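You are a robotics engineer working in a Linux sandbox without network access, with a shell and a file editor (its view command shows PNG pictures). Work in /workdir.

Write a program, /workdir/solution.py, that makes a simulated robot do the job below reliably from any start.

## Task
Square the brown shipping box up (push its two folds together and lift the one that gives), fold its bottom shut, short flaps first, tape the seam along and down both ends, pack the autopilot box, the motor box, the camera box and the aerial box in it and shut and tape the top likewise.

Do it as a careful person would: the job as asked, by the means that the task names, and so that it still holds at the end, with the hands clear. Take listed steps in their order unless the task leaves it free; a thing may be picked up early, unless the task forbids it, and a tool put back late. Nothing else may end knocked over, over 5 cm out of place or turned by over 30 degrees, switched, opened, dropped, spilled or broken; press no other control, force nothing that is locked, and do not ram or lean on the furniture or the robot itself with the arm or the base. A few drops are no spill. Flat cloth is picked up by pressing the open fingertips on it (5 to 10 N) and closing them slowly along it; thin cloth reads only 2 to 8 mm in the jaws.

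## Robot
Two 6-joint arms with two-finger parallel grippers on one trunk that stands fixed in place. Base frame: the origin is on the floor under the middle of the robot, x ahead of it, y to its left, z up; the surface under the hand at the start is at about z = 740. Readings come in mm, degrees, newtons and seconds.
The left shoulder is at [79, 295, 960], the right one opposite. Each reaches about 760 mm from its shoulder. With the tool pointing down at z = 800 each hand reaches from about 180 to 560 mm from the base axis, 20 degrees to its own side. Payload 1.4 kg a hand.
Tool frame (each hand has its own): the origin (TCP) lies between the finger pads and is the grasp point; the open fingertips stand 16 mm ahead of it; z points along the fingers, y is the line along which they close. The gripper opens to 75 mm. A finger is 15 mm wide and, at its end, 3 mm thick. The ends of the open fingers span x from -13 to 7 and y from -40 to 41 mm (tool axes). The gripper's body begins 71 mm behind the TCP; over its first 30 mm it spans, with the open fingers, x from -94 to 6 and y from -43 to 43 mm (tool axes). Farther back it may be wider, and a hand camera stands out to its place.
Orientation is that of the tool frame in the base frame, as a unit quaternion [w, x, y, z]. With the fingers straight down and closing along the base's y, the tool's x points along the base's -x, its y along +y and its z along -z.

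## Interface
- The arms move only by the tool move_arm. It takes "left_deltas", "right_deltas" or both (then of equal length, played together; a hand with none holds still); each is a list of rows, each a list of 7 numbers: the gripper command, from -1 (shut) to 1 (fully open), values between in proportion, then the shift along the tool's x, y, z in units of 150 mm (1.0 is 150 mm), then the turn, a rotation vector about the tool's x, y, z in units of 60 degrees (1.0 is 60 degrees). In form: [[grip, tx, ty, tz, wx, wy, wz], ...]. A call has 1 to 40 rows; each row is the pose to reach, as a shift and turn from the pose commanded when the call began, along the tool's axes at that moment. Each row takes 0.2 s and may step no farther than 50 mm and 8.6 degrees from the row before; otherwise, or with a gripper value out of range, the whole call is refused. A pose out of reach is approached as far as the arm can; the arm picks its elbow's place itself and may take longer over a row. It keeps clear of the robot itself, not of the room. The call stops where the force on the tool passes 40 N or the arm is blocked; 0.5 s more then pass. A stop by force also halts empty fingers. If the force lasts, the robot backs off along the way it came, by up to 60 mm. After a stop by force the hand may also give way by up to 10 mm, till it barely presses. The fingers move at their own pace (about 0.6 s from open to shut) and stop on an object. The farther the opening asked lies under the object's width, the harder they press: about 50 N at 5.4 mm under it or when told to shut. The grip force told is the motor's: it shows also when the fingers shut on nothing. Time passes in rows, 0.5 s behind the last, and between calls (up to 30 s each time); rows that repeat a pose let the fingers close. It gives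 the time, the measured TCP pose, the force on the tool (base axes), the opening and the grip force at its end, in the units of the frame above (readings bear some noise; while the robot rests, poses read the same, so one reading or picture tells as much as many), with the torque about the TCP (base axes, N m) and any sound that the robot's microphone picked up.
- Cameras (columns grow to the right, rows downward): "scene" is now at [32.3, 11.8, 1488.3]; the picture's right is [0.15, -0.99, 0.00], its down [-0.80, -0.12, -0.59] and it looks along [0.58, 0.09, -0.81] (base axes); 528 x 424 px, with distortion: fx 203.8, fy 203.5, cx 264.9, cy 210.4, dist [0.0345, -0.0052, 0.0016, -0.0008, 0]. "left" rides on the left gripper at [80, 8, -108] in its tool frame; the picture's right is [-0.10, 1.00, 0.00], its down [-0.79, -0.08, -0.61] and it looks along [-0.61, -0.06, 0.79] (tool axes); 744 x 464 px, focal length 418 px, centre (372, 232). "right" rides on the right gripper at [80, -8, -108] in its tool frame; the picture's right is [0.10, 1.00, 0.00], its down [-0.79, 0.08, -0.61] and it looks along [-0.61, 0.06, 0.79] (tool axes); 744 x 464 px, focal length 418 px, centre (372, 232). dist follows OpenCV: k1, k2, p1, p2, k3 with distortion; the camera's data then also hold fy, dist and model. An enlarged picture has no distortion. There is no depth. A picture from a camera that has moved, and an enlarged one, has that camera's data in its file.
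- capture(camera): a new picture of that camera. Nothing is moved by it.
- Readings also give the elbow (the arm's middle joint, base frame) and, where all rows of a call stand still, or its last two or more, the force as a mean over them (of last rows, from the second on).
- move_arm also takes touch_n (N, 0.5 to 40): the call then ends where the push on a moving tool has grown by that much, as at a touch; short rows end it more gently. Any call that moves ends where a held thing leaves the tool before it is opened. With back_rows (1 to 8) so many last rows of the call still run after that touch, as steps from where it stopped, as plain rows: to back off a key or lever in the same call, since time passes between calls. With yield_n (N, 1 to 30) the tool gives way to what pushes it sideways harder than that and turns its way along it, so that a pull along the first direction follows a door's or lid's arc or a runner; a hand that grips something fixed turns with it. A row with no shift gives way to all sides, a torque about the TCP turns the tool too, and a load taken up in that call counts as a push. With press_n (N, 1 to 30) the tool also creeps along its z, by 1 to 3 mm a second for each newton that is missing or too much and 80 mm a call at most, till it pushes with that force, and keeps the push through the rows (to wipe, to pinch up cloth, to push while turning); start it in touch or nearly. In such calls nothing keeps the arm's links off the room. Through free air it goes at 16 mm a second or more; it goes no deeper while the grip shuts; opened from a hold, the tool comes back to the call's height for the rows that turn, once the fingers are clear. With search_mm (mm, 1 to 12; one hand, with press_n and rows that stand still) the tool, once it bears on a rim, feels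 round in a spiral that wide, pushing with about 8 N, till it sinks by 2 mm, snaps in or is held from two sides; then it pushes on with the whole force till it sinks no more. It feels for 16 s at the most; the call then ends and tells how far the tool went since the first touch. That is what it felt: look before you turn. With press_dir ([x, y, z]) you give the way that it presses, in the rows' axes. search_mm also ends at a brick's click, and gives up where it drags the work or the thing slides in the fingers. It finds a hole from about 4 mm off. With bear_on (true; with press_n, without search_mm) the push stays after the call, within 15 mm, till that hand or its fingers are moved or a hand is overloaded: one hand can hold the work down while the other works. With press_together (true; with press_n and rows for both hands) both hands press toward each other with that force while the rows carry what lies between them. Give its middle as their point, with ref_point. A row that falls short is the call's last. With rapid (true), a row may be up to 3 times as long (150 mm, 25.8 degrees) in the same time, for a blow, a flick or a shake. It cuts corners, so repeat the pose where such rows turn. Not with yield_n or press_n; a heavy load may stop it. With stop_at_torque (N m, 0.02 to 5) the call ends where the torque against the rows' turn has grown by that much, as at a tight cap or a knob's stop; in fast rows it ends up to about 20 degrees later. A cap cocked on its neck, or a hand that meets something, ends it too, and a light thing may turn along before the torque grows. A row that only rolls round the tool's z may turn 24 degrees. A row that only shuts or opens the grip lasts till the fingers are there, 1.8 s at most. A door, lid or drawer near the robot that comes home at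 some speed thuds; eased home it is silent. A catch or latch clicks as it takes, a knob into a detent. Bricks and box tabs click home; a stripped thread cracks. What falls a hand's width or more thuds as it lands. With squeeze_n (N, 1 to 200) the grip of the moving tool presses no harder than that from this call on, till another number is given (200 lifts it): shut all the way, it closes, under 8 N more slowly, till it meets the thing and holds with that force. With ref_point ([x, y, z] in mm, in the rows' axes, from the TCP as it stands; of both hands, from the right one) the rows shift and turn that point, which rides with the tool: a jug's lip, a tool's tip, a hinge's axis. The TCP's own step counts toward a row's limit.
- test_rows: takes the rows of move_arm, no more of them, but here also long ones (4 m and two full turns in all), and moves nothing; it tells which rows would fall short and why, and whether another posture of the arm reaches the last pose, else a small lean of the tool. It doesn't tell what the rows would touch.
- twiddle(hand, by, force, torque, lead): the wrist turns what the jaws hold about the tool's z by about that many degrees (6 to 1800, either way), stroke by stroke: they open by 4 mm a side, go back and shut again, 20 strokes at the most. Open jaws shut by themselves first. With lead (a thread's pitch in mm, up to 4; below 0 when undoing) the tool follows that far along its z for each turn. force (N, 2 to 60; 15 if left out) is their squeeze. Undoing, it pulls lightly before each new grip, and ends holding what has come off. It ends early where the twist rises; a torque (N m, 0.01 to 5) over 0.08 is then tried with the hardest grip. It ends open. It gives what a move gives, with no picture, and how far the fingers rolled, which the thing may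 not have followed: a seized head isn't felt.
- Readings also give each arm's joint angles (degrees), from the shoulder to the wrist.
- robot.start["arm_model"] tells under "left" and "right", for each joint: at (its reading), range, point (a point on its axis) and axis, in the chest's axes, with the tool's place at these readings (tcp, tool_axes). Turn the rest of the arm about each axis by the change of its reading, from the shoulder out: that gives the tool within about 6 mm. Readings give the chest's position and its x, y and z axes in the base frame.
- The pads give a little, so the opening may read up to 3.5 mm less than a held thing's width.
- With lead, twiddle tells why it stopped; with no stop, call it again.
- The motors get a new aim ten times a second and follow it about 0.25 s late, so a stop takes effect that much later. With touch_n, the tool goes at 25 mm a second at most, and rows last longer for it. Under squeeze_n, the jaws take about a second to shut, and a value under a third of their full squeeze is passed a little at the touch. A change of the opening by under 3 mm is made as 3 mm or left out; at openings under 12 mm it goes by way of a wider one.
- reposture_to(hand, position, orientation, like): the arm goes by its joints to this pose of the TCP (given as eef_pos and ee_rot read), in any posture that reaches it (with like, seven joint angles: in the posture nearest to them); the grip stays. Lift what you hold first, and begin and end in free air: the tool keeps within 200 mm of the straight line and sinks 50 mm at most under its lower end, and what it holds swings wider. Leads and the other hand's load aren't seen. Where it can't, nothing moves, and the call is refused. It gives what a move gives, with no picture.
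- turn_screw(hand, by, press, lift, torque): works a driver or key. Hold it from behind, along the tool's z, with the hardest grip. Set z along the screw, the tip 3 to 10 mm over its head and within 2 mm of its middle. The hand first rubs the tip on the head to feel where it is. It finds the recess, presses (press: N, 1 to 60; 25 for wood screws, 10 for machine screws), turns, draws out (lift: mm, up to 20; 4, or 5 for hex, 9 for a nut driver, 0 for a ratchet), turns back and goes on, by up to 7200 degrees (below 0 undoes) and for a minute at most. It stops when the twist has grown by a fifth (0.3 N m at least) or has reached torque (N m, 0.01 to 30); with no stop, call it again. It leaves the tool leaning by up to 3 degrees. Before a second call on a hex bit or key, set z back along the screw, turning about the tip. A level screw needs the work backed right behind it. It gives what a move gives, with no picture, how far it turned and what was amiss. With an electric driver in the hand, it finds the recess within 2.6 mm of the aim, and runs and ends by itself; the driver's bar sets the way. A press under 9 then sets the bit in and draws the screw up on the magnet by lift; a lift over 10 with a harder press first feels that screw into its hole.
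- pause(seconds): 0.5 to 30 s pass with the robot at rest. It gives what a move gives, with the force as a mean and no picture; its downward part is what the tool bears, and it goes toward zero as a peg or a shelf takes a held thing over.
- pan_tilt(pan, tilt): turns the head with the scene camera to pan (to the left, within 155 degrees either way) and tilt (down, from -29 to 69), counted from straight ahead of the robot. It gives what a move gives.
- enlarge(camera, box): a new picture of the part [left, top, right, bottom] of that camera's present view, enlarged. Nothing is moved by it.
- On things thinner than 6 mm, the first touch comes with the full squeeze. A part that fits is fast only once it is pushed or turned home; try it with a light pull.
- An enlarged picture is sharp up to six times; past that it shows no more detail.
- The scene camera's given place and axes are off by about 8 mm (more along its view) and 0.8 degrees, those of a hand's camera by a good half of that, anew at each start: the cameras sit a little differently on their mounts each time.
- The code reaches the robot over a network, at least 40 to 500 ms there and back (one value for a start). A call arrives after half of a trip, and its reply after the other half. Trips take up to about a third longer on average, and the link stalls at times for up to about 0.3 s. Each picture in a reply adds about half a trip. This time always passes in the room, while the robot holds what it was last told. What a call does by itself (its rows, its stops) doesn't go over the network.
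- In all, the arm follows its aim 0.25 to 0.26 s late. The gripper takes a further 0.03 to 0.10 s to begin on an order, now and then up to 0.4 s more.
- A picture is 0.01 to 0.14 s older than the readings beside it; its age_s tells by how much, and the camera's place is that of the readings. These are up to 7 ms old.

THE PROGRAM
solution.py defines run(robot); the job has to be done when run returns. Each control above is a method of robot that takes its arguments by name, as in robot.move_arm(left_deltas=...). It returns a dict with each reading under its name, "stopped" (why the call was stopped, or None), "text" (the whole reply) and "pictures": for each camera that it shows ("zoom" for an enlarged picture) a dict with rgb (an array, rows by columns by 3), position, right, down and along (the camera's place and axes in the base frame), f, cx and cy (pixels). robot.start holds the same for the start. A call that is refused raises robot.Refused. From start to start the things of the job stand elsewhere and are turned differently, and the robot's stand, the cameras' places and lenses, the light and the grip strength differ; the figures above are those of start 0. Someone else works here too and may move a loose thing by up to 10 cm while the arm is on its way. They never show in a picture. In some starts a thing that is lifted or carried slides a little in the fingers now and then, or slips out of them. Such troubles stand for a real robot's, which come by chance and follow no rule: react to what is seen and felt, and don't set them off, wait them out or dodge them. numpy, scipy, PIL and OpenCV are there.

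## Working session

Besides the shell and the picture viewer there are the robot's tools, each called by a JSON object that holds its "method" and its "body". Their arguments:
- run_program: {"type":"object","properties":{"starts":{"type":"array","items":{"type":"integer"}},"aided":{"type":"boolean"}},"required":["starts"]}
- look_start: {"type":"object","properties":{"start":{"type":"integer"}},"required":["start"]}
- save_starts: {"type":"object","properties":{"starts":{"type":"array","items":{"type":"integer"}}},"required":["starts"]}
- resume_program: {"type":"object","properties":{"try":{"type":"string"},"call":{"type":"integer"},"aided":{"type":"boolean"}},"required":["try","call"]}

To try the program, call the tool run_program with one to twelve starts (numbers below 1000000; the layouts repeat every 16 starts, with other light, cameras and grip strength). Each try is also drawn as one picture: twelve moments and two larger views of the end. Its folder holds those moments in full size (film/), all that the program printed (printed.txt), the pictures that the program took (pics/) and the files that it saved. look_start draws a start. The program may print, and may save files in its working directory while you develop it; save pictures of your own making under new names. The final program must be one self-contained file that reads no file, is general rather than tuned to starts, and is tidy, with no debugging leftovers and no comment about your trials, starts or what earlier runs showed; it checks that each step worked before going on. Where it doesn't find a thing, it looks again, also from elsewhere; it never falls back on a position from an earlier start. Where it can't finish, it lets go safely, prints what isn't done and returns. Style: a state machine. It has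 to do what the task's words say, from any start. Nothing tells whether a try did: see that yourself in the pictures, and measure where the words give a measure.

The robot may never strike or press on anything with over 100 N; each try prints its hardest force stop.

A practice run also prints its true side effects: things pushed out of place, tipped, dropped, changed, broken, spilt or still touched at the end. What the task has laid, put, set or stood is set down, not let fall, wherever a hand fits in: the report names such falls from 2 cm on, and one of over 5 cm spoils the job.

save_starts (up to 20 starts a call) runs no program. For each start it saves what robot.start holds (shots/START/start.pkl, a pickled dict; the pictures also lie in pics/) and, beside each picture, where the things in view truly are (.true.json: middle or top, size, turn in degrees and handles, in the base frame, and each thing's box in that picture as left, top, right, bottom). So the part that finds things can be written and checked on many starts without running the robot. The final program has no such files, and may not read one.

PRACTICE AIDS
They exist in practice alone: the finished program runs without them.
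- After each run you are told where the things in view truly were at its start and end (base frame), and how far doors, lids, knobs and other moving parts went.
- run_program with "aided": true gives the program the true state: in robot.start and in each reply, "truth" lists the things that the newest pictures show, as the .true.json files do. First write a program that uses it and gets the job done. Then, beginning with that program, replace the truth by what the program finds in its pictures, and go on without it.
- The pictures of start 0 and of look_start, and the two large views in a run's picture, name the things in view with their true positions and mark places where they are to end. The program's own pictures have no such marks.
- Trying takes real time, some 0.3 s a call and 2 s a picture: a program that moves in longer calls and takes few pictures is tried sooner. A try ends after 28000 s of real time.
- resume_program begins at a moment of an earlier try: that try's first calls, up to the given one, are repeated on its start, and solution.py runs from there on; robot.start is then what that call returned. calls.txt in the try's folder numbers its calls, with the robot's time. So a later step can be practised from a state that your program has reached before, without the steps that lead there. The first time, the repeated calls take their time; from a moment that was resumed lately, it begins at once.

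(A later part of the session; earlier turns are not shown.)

```bash
cd /workdir; wc src/*.py
```

```text
  495  2920 21800 src/a_arm.py
  277  1839 14987 src/b_eye.py
  532  3452 28570 src/c_job.py
  498  2763 25029 src/d_job.py
   78   387  3657 src/e_main.py
 1880 11361 94043 total
```

```bash
cd /workdir; cat src/a_arm.py
```

```text
"""Squares up a flat shipping box, shuts and tapes its bottom, packs four small boxes and shuts and tapes its top."""
import re
from collections import Counter
from functools import partial
from itertools import islice, product

import cv2
import numpy as np
from scipy.ndimage import binary_fill_holes
from scipy.optimize import least_squares
from scipy.spatial.transform import Rotation as Rot


class Trouble(Exception):
    """A step cannot be done as planned."""


class Moved(Trouble):
    """A thing is no longer where it was seen."""


# ---------------------------------------------------------------- geometry (mm, degrees, newtons)

UP = np.array([0.0, 0.0, 1.0])


def vec(*values):
    return np.array(values, float)


def unit(v):
    return np.asarray(v, float) / np.linalg.norm(v)


def sin(deg):
    return np.sin(np.radians(deg))


def cos(deg):
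    return np.cos(np.radians(deg))


def rx(deg):
    return vec([1, 0, 0], [0, cos(deg), -sin(deg)], [0, sin(deg), cos(deg)])


def ry(deg):
    return vec([cos(deg), 0, sin(deg)], [0, 1, 0], [-sin(deg), 0, cos(deg)])


def rz(deg):
    return vec([cos(deg), -sin(deg), 0], [sin(deg), cos(deg), 0], [0, 0, 1])


def bearing(v):
    return np.degrees(np.arctan2(v[1], v[0]))


def wrap(deg, period=360):
    return (deg + period / 2) % period - period / 2


def corners(xs, ys, zs):
    return np.array([(x, y, z) for x in xs for y in ys for z in zs], float)


TABLE = 740.0
DOWN = np.diag([-1.0, 1.0, -1.0])


class Place:
    """Where a thing stands on the table and how it is turned."""

    def __init__(self, x, y, yaw):
        self.x, self.y, self.yaw = x, y, yaw
        self.p, self.R = vec(x, y, TABLE), rz(yaw)

    def at(self, *point):
        return self.p + self.R @ point

    def all(self, points):
        return self.p + points @ self.R.T

    def local(self, points):
        return (points - self.p) @ self.R

    def moved(self, u, v, turn=0.0):
        return Place(*self.at(u, v, 0)[:2], self.yaw + turn)

    def toward(self, other, share):
        return Place(*(self.p + (other.p - self.p) * share)[:2], self.yaw + wrap(other.yaw - self.yaw) * share)

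    def near(self, other, mm, deg):
        return np.linalg.norm(self.p - other.p) < mm and abs(wrap(self.yaw - other.yaw)) < deg


class Block:
    """The room that solids (arrays of points) take up, as an upright cuboid turned like a place."""

    def __init__(self, place, solids):
        points = place.local(np.concatenate(solids))
        self.place, self.low, self.high = place, points.min(axis=0), points.max(axis=0)

    def distance(self, points):
        local = self.place.local(points)
        return np.linalg.norm(np.maximum(np.maximum(self.low - local, local - self.high), 0), axis=-1)


def lean(heading, tilt, side=0.0):
    """A tool that points down, but by `tilt` toward the heading and by `side` to the left of it."""
    return rz(heading) @ rx(side) @ ry(-tilt) @ DOWN


# ---------------------------------------------------------------- the arms

LEFT, RIGHT = 1, -1
LIMITS = vec([-148, 173], [-88, 118], [2, 175], [-88, 88], [2, 178], [-118, 118])
STIFFNESS = vec(80, 80, 80, 10, 10, 10)
FRICTION = vec(0.23, 0.55, 0.38, 0.28, 0.32, 0.28)
MOST_BEND, MOST_GROWTH = 126.0, 27.0
FLANGE = vec([0, 0, 1], [0, 1, 0], [-1, 0, 0])
WRIST_TO_TCP = vec(44, 0, 166.3)
TIP = vec(0, 0, 16)
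LENS = vec(80, 0, -108)
GRIPPER = vec([-46, 0, -100, 48], [-44, 0, -160, 44], [25, 0, -120, 28], [80, 0, -108, 29])
FINGER = vec([-3, 2, 10, 6], [-11, 7, -10, 12], [-22, 11, -33, 17], [-38, 14, -55, 22])


def arm_base(side):
    return vec(60, 300 * side, 960)


def forward(side, q):
    """The tool's position and axes at these joint angles, and the points and axes of the six joints."""
    R0 = rz(-side * q[0])
    shoulder = arm_base(side) + R0 @ [20, 0, 0]
    elbow = shoulder + R0 @ ry(q[1]) @ [0, 0, 264]
    wrist = elbow + R0 @ ry(q[1] + q[2] - 90) @ [245, 0, 60]
    R3 = R0 @ ry(q[1] + q[2] + q[3] - 90)
    swivel = wrist + R3 @ [74, 0, 0]
    R = R3 @ rz(side * (q[4] - 90)) @ rx(-side * q[5]) @ FLANGE
    points = np.array([arm_base(side), shoulder, elbow, wrist, swivel, swivel])
    axes = np.array([-side * UP, R0[:, 1], R0[:, 1], R0[:, 1], side * R3[:, 2], -side * R[:, 2]])
    return swivel + R @ WRIST_TO_TCP, R, points, axes


def inverse(side, p, R):
    """The joint angles for a pose, and how much farther the arm could stretch."""
    w = p - R @ WRIST_TO_TCP - arm_base(side)
    L = rz(-bearing(w)) @ R @ FLANGE.T
    swivel = np.degrees(np.arcsin(np.clip(L[1, 0], -1, 1)))
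    pitch = wrap(bearing((L[0, 0], -L[2, 0])) - 60) + 60
    M = rz(-swivel) @ ry(-pitch) @ L
    out, up = np.hypot(w[0], w[1]) - 20 - 74 * cos(pitch), w[2] + 74 * sin(pitch)
    a, b, span = 264.0, np.hypot(245, 60), np.hypot(out, up)
    d = np.clip(span, 15.0, a + b - 0.01)
    bend = 180 - np.degrees(np.arccos((a * a + b * b - d * d) / (2 * a * b)))
    q2 = bearing((up, out)) - np.degrees(np.arccos((a * a + d * d - b * b) / (2 * a * d)))
    q3 = bend + bearing((245, 60))
    q = vec(-side * bearing(w), q2, q3, pitch - q2 - q3 + 90, 90 + side * swivel, -side * bearing(M[1:, 1]))
    return q, a + b - 2 - span


def plate_room(side, q):
    """How far the wrist and its camera keep from the plate that carries the arms."""
    p, R, joints, _ = forward(side, q)
    parts = [(p + R @ LENS, 32), (joints[3], 42), (joints[4], 42)]
    return min(np.hypot(max(c[0] - 165, 0), max(c[2] - 835, 0)) - r for c, r in parts)


class Aim:
    """A pose of a hand, its grip command, and the push that it gives there at a point of the tool."""

    def __init__(self, p=None, R=None, grip=None, push=(0, 0, 0), at=TIP):
        self.p, self.R, self.grip, self.push, self.at = p, R, grip, vec(*push), at

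    def after(self, last):
        p, R, grip = (b if a is None else a for a, b in zip((self.p, self.R, self.grip), (last.p, last.R, last.grip)))
        return Aim(p, R, grip, self.push, self.at)

    def point(self):
        return self.p + self.R @ self.at

    def shifted(self, by, grip=None, push=(0, 0, 0)):
        return Aim(self.p + by, self.R, self.grip if grip is None else grip, push, self.at)

    def back(self, mm, grip=None):
        return self.shifted(-mm * self.R[:, 2], grip)

    def wrench(self):
        return np.r_[self.push, np.cross(self.R @ self.at / 1000, self.push)]


SHUT = -1.0


def gap(mm):
    """The grip command for an opening."""
    return min(mm / 37.5 - 1, 1.0)


def point_aim(point, R, grip=SHUT, push=(0, 0, 0), at=TIP):
    return Aim(point - R @ at, R, grip, push, at)


class Hand:
    """What a hand reads and is told. Its aims are true poses: its joints read off by `zero`, its place by `offset`."""

    def __init__(self, name, side, reply):
        self.name, self.side = name, side
        self.zero, self.offset = np.zeros(6), np.zeros(3)
        self.bear()
        self.read(reply)
        self.rest(gap(self.width), self.reading)

    def bear(self, weight=0.0, at=(0, 0, 0), bulk=()):
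        """Notes what the hand holds: its weight, where that acts, and balls (x, y, z, radius) round it."""
        self.weight, self.weight_at, self.bulk = weight, vec(*at), np.reshape(bulk, (-1, 4))

    def read(self, reply):
        w, x, y, z = reply[self.name + '_ee_rot']
        self.reading = vec(*reply[self.name + '_eef_pos']), Rot.from_quat([x, y, z, w]).as_matrix()
        self.q = np.delete(vec(*reply[self.name + '_joint angles']), 2)
        self.width = reply[self.name + '_grip_width']
        self.p, self.R = self.pose(self.q)

    def adjust(self, zero, offset):
        q = self.joints(self.aim.p, self.aim.R)
        self.zero, self.offset = zero, offset
        (self.p, self.R), self.aim = self.pose(self.q), self.posed(q, self.aim.grip)

    def pose(self, q):
        p, R = forward(self.side, q + self.zero)[:2]
        return p + self.offset, R

    def rest(self, grip, sent):
        """Makes the hand aim where it is, given the pose that it was last sent to."""
        self.sent, self.aim = sent, Aim(self.p, self.R, grip)
        self.lead, self.bias, self.bend = np.zeros(6), np.zeros(6), 0.0

    def point(self, at=TIP):
        return self.p + self.R @ at

    def error(self):
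        return self.point(self.aim.at) - self.aim.point()

    def joints(self, p, R):
        return inverse(self.side, p - self.offset, R)[0] - self.zero

    def margins(self, aim):
        """The margins of an aim to the joints' limits, to full stretch and to the plate. Below 0 it is out of reach."""
        q, stretch = inverse(self.side, aim.p - self.offset, aim.R)
        q = q - self.zero
        return np.r_[q - LIMITS[:, 0], LIMITS[:, 1] - q, stretch / 5, plate_room(self.side, q)]

    def leeway(self, *aims):
        return min(self.margins(aim).min() for aim in aims)

    def reachable(self, aim):
        """The aim, with the tool leaning a little about its point if that brings it within reach."""
        def leant(turn):
            return point_aim(aim.point(), Rot.from_rotvec(np.radians(turn)).as_matrix() @ aim.R, aim.grip, aim.push, aim.at)

        if self.leeway(aim) > 1:
            return aim
        turn = least_squares(lambda t: np.r_[t, 10 * np.minimum(self.margins(leant(t)) - 1.5, 0)], np.zeros(3)).x
        return leant(turn) if np.linalg.norm(turn) < 20 else aim

    def azimuth(self, point):
        return bearing(point - arm_base(self.side))

    def posed(self, q, grip=None):
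        return Aim(*self.pose(q), grip)

    def balls(self, aim):
        """Balls round the hand, its forearm and its load: their centres and radii."""
        finger = FINGER + (0, 18.75 * (1 + (self.aim.grip if aim.grip is None else aim.grip)), 0, 0)
        parts = np.r_[GRIPPER, finger, finger * (1, -1, 1, 1), self.bulk]
        elbow, wrist, swivel = forward(self.side, self.joints(aim.p, aim.R) + self.zero)[2][2:5] + self.offset
        arm = [swivel, wrist, wrist + (elbow - wrist) / 3, wrist + (elbow - wrist) / 1.5]
        return np.r_[aim.p + parts[:, :3] @ aim.R.T, arm], np.r_[parts[:, 3], 42, 45, 42, 42]

    def room(self, aim, blocks, others=()):
        """How far the hand keeps from the table, from each block, and from each other set of balls."""
        centres, radii = self.balls(aim)
        gaps = [centres[:, 2] - TABLE] + [block.distance(centres) for block in blocks]
        gaps += [np.min(np.linalg.norm(centres[:, None] - c, axis=2) - r, axis=1) for c, r in others]
        return np.min(np.array(gaps) - radii, axis=1)

    def route(self, aim, blocks, others):
        """Three aims between which the joints can swing to an aim, raising the arm as far as things in the way need."""
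        q0, q1 = self.joints(self.aim.p, self.aim.R), self.joints(aim.p, aim.R)
        need = np.minimum(20, np.minimum(self.room(self.aim, blocks, others), self.room(aim, blocks, others)) - 3)
        least, best = min(self.leeway(self.aim), 0.0) - 0.4, (-np.inf, None)
        raises = [vec(0, -up, fold, 0, 0, 0) for up, fold in ((0, 0), (10, 0), (22, 0), (22, 14), (38, 0), (45, 22))]
        for a, b in sorted(product(raises, raises), key=lambda pair: np.abs(pair).sum()):
            stops = [q0, q0 + a, q1 + b, q1]
            way = [q for u, v in zip(stops, stops[1:]) for q in np.linspace(u, v, int(np.abs(v - u).max() / 5) + 2)]
            aims = [self.posed(q, aim.grip) for q in way]
            if self.leeway(*aims) > least and all(np.allclose(self.joints(m.p, m.R), q, atol=1) for m, q in zip(aims, way)):
                spare = min(np.min(self.room(m, blocks, others) - need) for m in aims)
                best = max(best, (spare, stops), key=lambda b: b[0])
                if spare >= 0:
                    break
        if best[0] < -18:
            raise Trouble('the %s hand finds no way to %s' % (self.name, np.round(aim.p)))
        return [self.posed(best[1][1]), self.posed(best[1][2], aim.grip), aim]

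    def way(self, start, end, swing=False):
        """The pose at each share of a leg: on a straight line, or with the joints turning evenly."""
        if swing:
            q0, q1 = self.joints(start.p, start.R), self.joints(end.p, end.R)
            return lambda share: self.pose(q0 + (q1 - q0) * share)
        turn = Rot.from_matrix(start.R.T @ end.R).as_rotvec()
        a, b = start.p + start.R @ end.at, end.point()

        def straight(share):
            R = start.R @ Rot.from_rotvec(turn * share).as_matrix()
            return a + (b - a) * share - R @ end.at, R
        return straight

    def command(self, q, wrench):
        """The pose to ask for, and how far off it lies, for the soft joints to give (most of) a wrench at q."""
        p, R, points, axes = forward(self.side, q + self.zero)
        unbent, room = forward(self.side, q)[0], min(plate_room(self.side, q) - 6, 16)
        for share in np.arange(1.0, 0.0, -0.03):
            force = share * wrench[:3] + UP * self.weight
            torque = share * wrench[3:] + np.cross(R @ self.weight_at / 1000, UP) * self.weight
            load = np.sum(axes * (torque + np.cross((p - points) / 1000, force)), axis=1)
            asked = np.clip(q + np.degrees(load / STIFFNESS) + self.lead + self.bias, LIMITS[:, 0] + 0.3, LIMITS[:, 1] - 0.3)
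            asked[2] = max(asked[2], 20.0)
            pose = forward(self.side, asked)[:2]
            bend = np.linalg.norm(pose[0] - unbent)
            if bend < MOST_BEND and plate_room(self.side, asked) > room:
                break
        return pose + (bend,)

    def correct(self, gain=0.8, most=6.0):
        """Adds what the hand still lacks of its aim to its command, up to a push of about `most` newtons."""
        bias = self.bias + gain * (self.joints(self.aim.p, self.aim.R) - self.q)
        self.bias = bias / max(1.0, np.max(np.abs(bias) / (most * vec(0.3, 0.3, 0.3, 1.2, 1.0, 0.6))))


def rows_needed(poses, step):
    """How many rows a list of evenly spaced poses takes."""
    pace = max(max(np.linalg.norm(b[0] - a[0]) / step, np.degrees(Rot.from_matrix(a[1].T @ b[1]).magnitude()) / 7.5)
               for a, b in zip(poses, poses[1:]))
    return max(1, int(np.ceil((len(poses) - 1) * pace)))


FELL_SHORT = re.compile(r'(left|right) hand out of reach.*?row (\d+).*?short by ([\d.]+) mm')


class Leg:
    """A stretch of motion: aims by hand, its least number of rows, its longest step, and whether the joints swing."""

    def __init__(self, aims, rows=1, step=40.0, swing=False):
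        self.aims, self.rows, self.step, self.swing = aims, rows, step, swing


class Rig:
    """Moves the two soft arms, feeding forward the forces, loads and joint friction that would bend them off."""

    def __init__(self, robot):
        self.robot, self.heard, self.snaps, self.stopped = robot, '', 0, None
        self.hands = Hand('left', LEFT, robot.start), Hand('right', RIGHT, robot.start)

    def go(self, *legs, **options):
        """Plays legs (a bare dict of aims is a plain leg). Tells whether they ran without a stop."""
        legs = [leg if isinstance(leg, Leg) else Leg(leg) for leg in legs]
        used = [h for h in self.hands if any(h in leg.aims for leg in legs)]
        now, plan = {h: h.aim for h in used}, {h: [] for h in used}
        for leg in legs:
            to = {h: h.reachable(leg.aims[h].after(now[h])) if h in leg.aims else now[h] for h in used}
            ways = {h: h.way(now[h], to[h], leg.swing) for h in used}
            n = max([leg.rows] + [int(np.linalg.norm(to[h].push - now[h].push) / 4 + 0.99) for h in used] +
                    [rows_needed([way(s) for s in np.linspace(0, 1, 9)], leg.step) for way in ways.values()])
            for h in used:
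                least = min(h.leeway(now[h]), 0.0) - 0.5
                for s in np.arange(1, n + 1) / n:
                    aim = h.reachable(Aim(*ways[h](s), at=to[h].at))
                    if h.leeway(aim) < least:
                        raise Trouble('the %s hand cannot reach %s' % (h.name, np.round(aim.p)))
                    wrench = now[h].wrench() * (1 - s) + to[h].wrench() * s
                    grip = now[h].grip if leg.swing and s < 0.5 else to[h].grip
                    plan[h].append((h.joints(aim.p, aim.R), wrench, grip, leg.swing and h in leg.aims))
            now = to
        rows = {h: self.commands(h, plan[h]) for h in used}
        for h in used:
            h.aim = now[h]
        return self.send(rows, options)

    def do(self, *legs, **options):
        if not self.go(*legs, **options):
            raise Trouble('a move was stopped: %s' % self.stopped)
        for h in self.hands:
            if np.linalg.norm(h.error()) > 42:
                raise Trouble('the %s hand is held up' % h.name)

    def travel(self, aims, blocks):
        """Takes hands through free air to their aims: together, or in turn where they would meet."""
        routes = {}
        for h, aim in aims.items():
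            others = [o.balls(a) for o in self.hands if o is not h for a in (o.aim, aims.get(o, o.aim))]
            routes[h] = [h.aim] + h.route(h.reachable(aim), blocks, others)
        for group in [[h] for h in aims] if len(aims) > 1 and self.meet(routes) else [list(aims)]:
            legs = [Leg({h: routes[h][k + 1] for h in group}, swing=True) for k in range(3)
                    if any(np.linalg.norm(routes[h][k + 1].p - routes[h][k].p) > 0.5 for h in group)]
            self.do(*legs or [{h: aims[h] for h in group}])

    def meet(self, routes):
        """Whether the hands would come too near each other on these routes."""
        gaps = []
        for k, share in product(range(3), np.linspace(0, 1, 9)):
            left, right = (Aim(*h.way(*routes[h][k:k + 2], True)(share), 1.0) for h in self.hands)
            gaps.append(self.hands[0].room(left, [], [self.hands[1].balls(right)])[1])
        return min(gaps) < min(25, gaps[0] - 3, gaps[-1] - 3)

    @staticmethod
    def commands(h, plan):
        rows, last = [], h.joints(h.aim.p, h.aim.R)
        for q, wrench, grip, afresh in plan:
            h.lead, last = np.clip(h.lead + q - last, -FRICTION, FRICTION), q
            h.bias = h.bias * (0.6 if afresh else 1.0)
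            rows.append(h.command(q, wrench) + (grip,))
        return rows

    @staticmethod
    def at_once(rows):
        """How many rows make a call: a push that grows much within one would be taken for a blocked arm."""
        count = 40
        for h in rows[0]:
            bends = vec(h.bend, *(row[h][2] for row in rows))
            count = min(count, *np.flatnonzero(bends - np.minimum.accumulate(bends) > MOST_GROWTH) - 1, 40)
        return max(count, 1)

    def send(self, rows, options):
        """Sends rows, parting those that step too far. After a stop the hands aim where they are."""
        fine, last, self.heard = [], {h: h.sent for h in rows}, ''
        for row in zip(*rows.values()):
            row = dict(zip(rows, row))
            n = max(rows_needed([last[h], row[h]], 46.0) for h in rows)
            ways = {h: h.way(Aim(*last[h]), Aim(*row[h][:2], at=np.zeros(3))) for h in rows}
            fine += [{h: ways[h](k / n) + row[h][2:] for h in rows} for k in range(1, n + 1)]
            last = {h: row[h][:2] for h in rows}
        while fine:
            part, deltas = fine[:self.at_once(fine)], {}
            for h in rows:
                p0, R0 = h.sent
                deltas[h.name + '_deltas'] = [
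                    np.r_[grip, R0.T @ (p - p0) / 150, np.degrees(Rot.from_matrix(R0.T @ R).as_rotvec()) / 60].tolist()
                    for p, R, _, grip in (row[h] for row in part)]
            reply = self.note(self.robot.move_arm(**deltas, **options))
            short = {hand: (int(row), float(mm)) for hand, row, mm in FELL_SHORT.findall(reply['text'])}
            count = min([len(part)] + [row for row, _ in short.values()])
            for h in rows:
                (p, R, h.bend, grip), before = part[count - 1][h], part[count - 2][h][0] if count > 1 else h.sent[0]
                lacking = short.get(h.name, (0, 0.0))[1]
                h.sent = p + (before - p) * lacking / max(np.linalg.norm(before - p), lacking, 1e-6), R
                if reply['stopped']:
                    h.rest(part[0][h][3], h.reading)
                elif any(mm > 8 for _, mm in short.values()):
                    h.rest(grip, h.sent)
                    self.stopped = 'it would meet the robot'
            if self.stopped:
                return False
            fine = fine[count:]
        return True

    def note(self, reply):
        for h in self.hands:
            h.read(reply)
        self.stopped = reply['stopped']
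        heard = ' '.join(line for line in reply['text'].splitlines() if line.startswith('heard'))
        self.heard, self.snaps = self.heard + heard, self.snaps + ('snap' in heard)
        return reply

    def resync(self, h):
        """Sends a free hand to its aim by an absolute order if it is far off: a stop leaves its command unknown."""
        if np.linalg.norm(h.error()) > 7 or Rot.from_matrix(h.R.T @ h.aim.R).magnitude() > np.radians(1.8):
            h.sent, h.bias = forward(h.side, h.joints(h.aim.p, h.aim.R))[:2], np.zeros(6)
            self.note(self.robot.reposture_to(hand=h.name, position=h.sent[0].tolist(), like=np.insert(h.q, 2, 0).tolist(),
                                              orientation=np.roll(Rot.from_matrix(h.sent[1]).as_quat(), 1).tolist()))

    def wait(self, seconds):
        self.note(self.robot.pause(seconds=seconds))

    def settle(self, *hands, within=2.0, tries=3):
        """Brings free hands onto their aims."""
        for _ in range(tries):
            off = [h for h in hands if np.linalg.norm(h.error()) > within]
            for h in off:
                h.correct()
            if off:
                self.go({h: h.aim for h in off})
```

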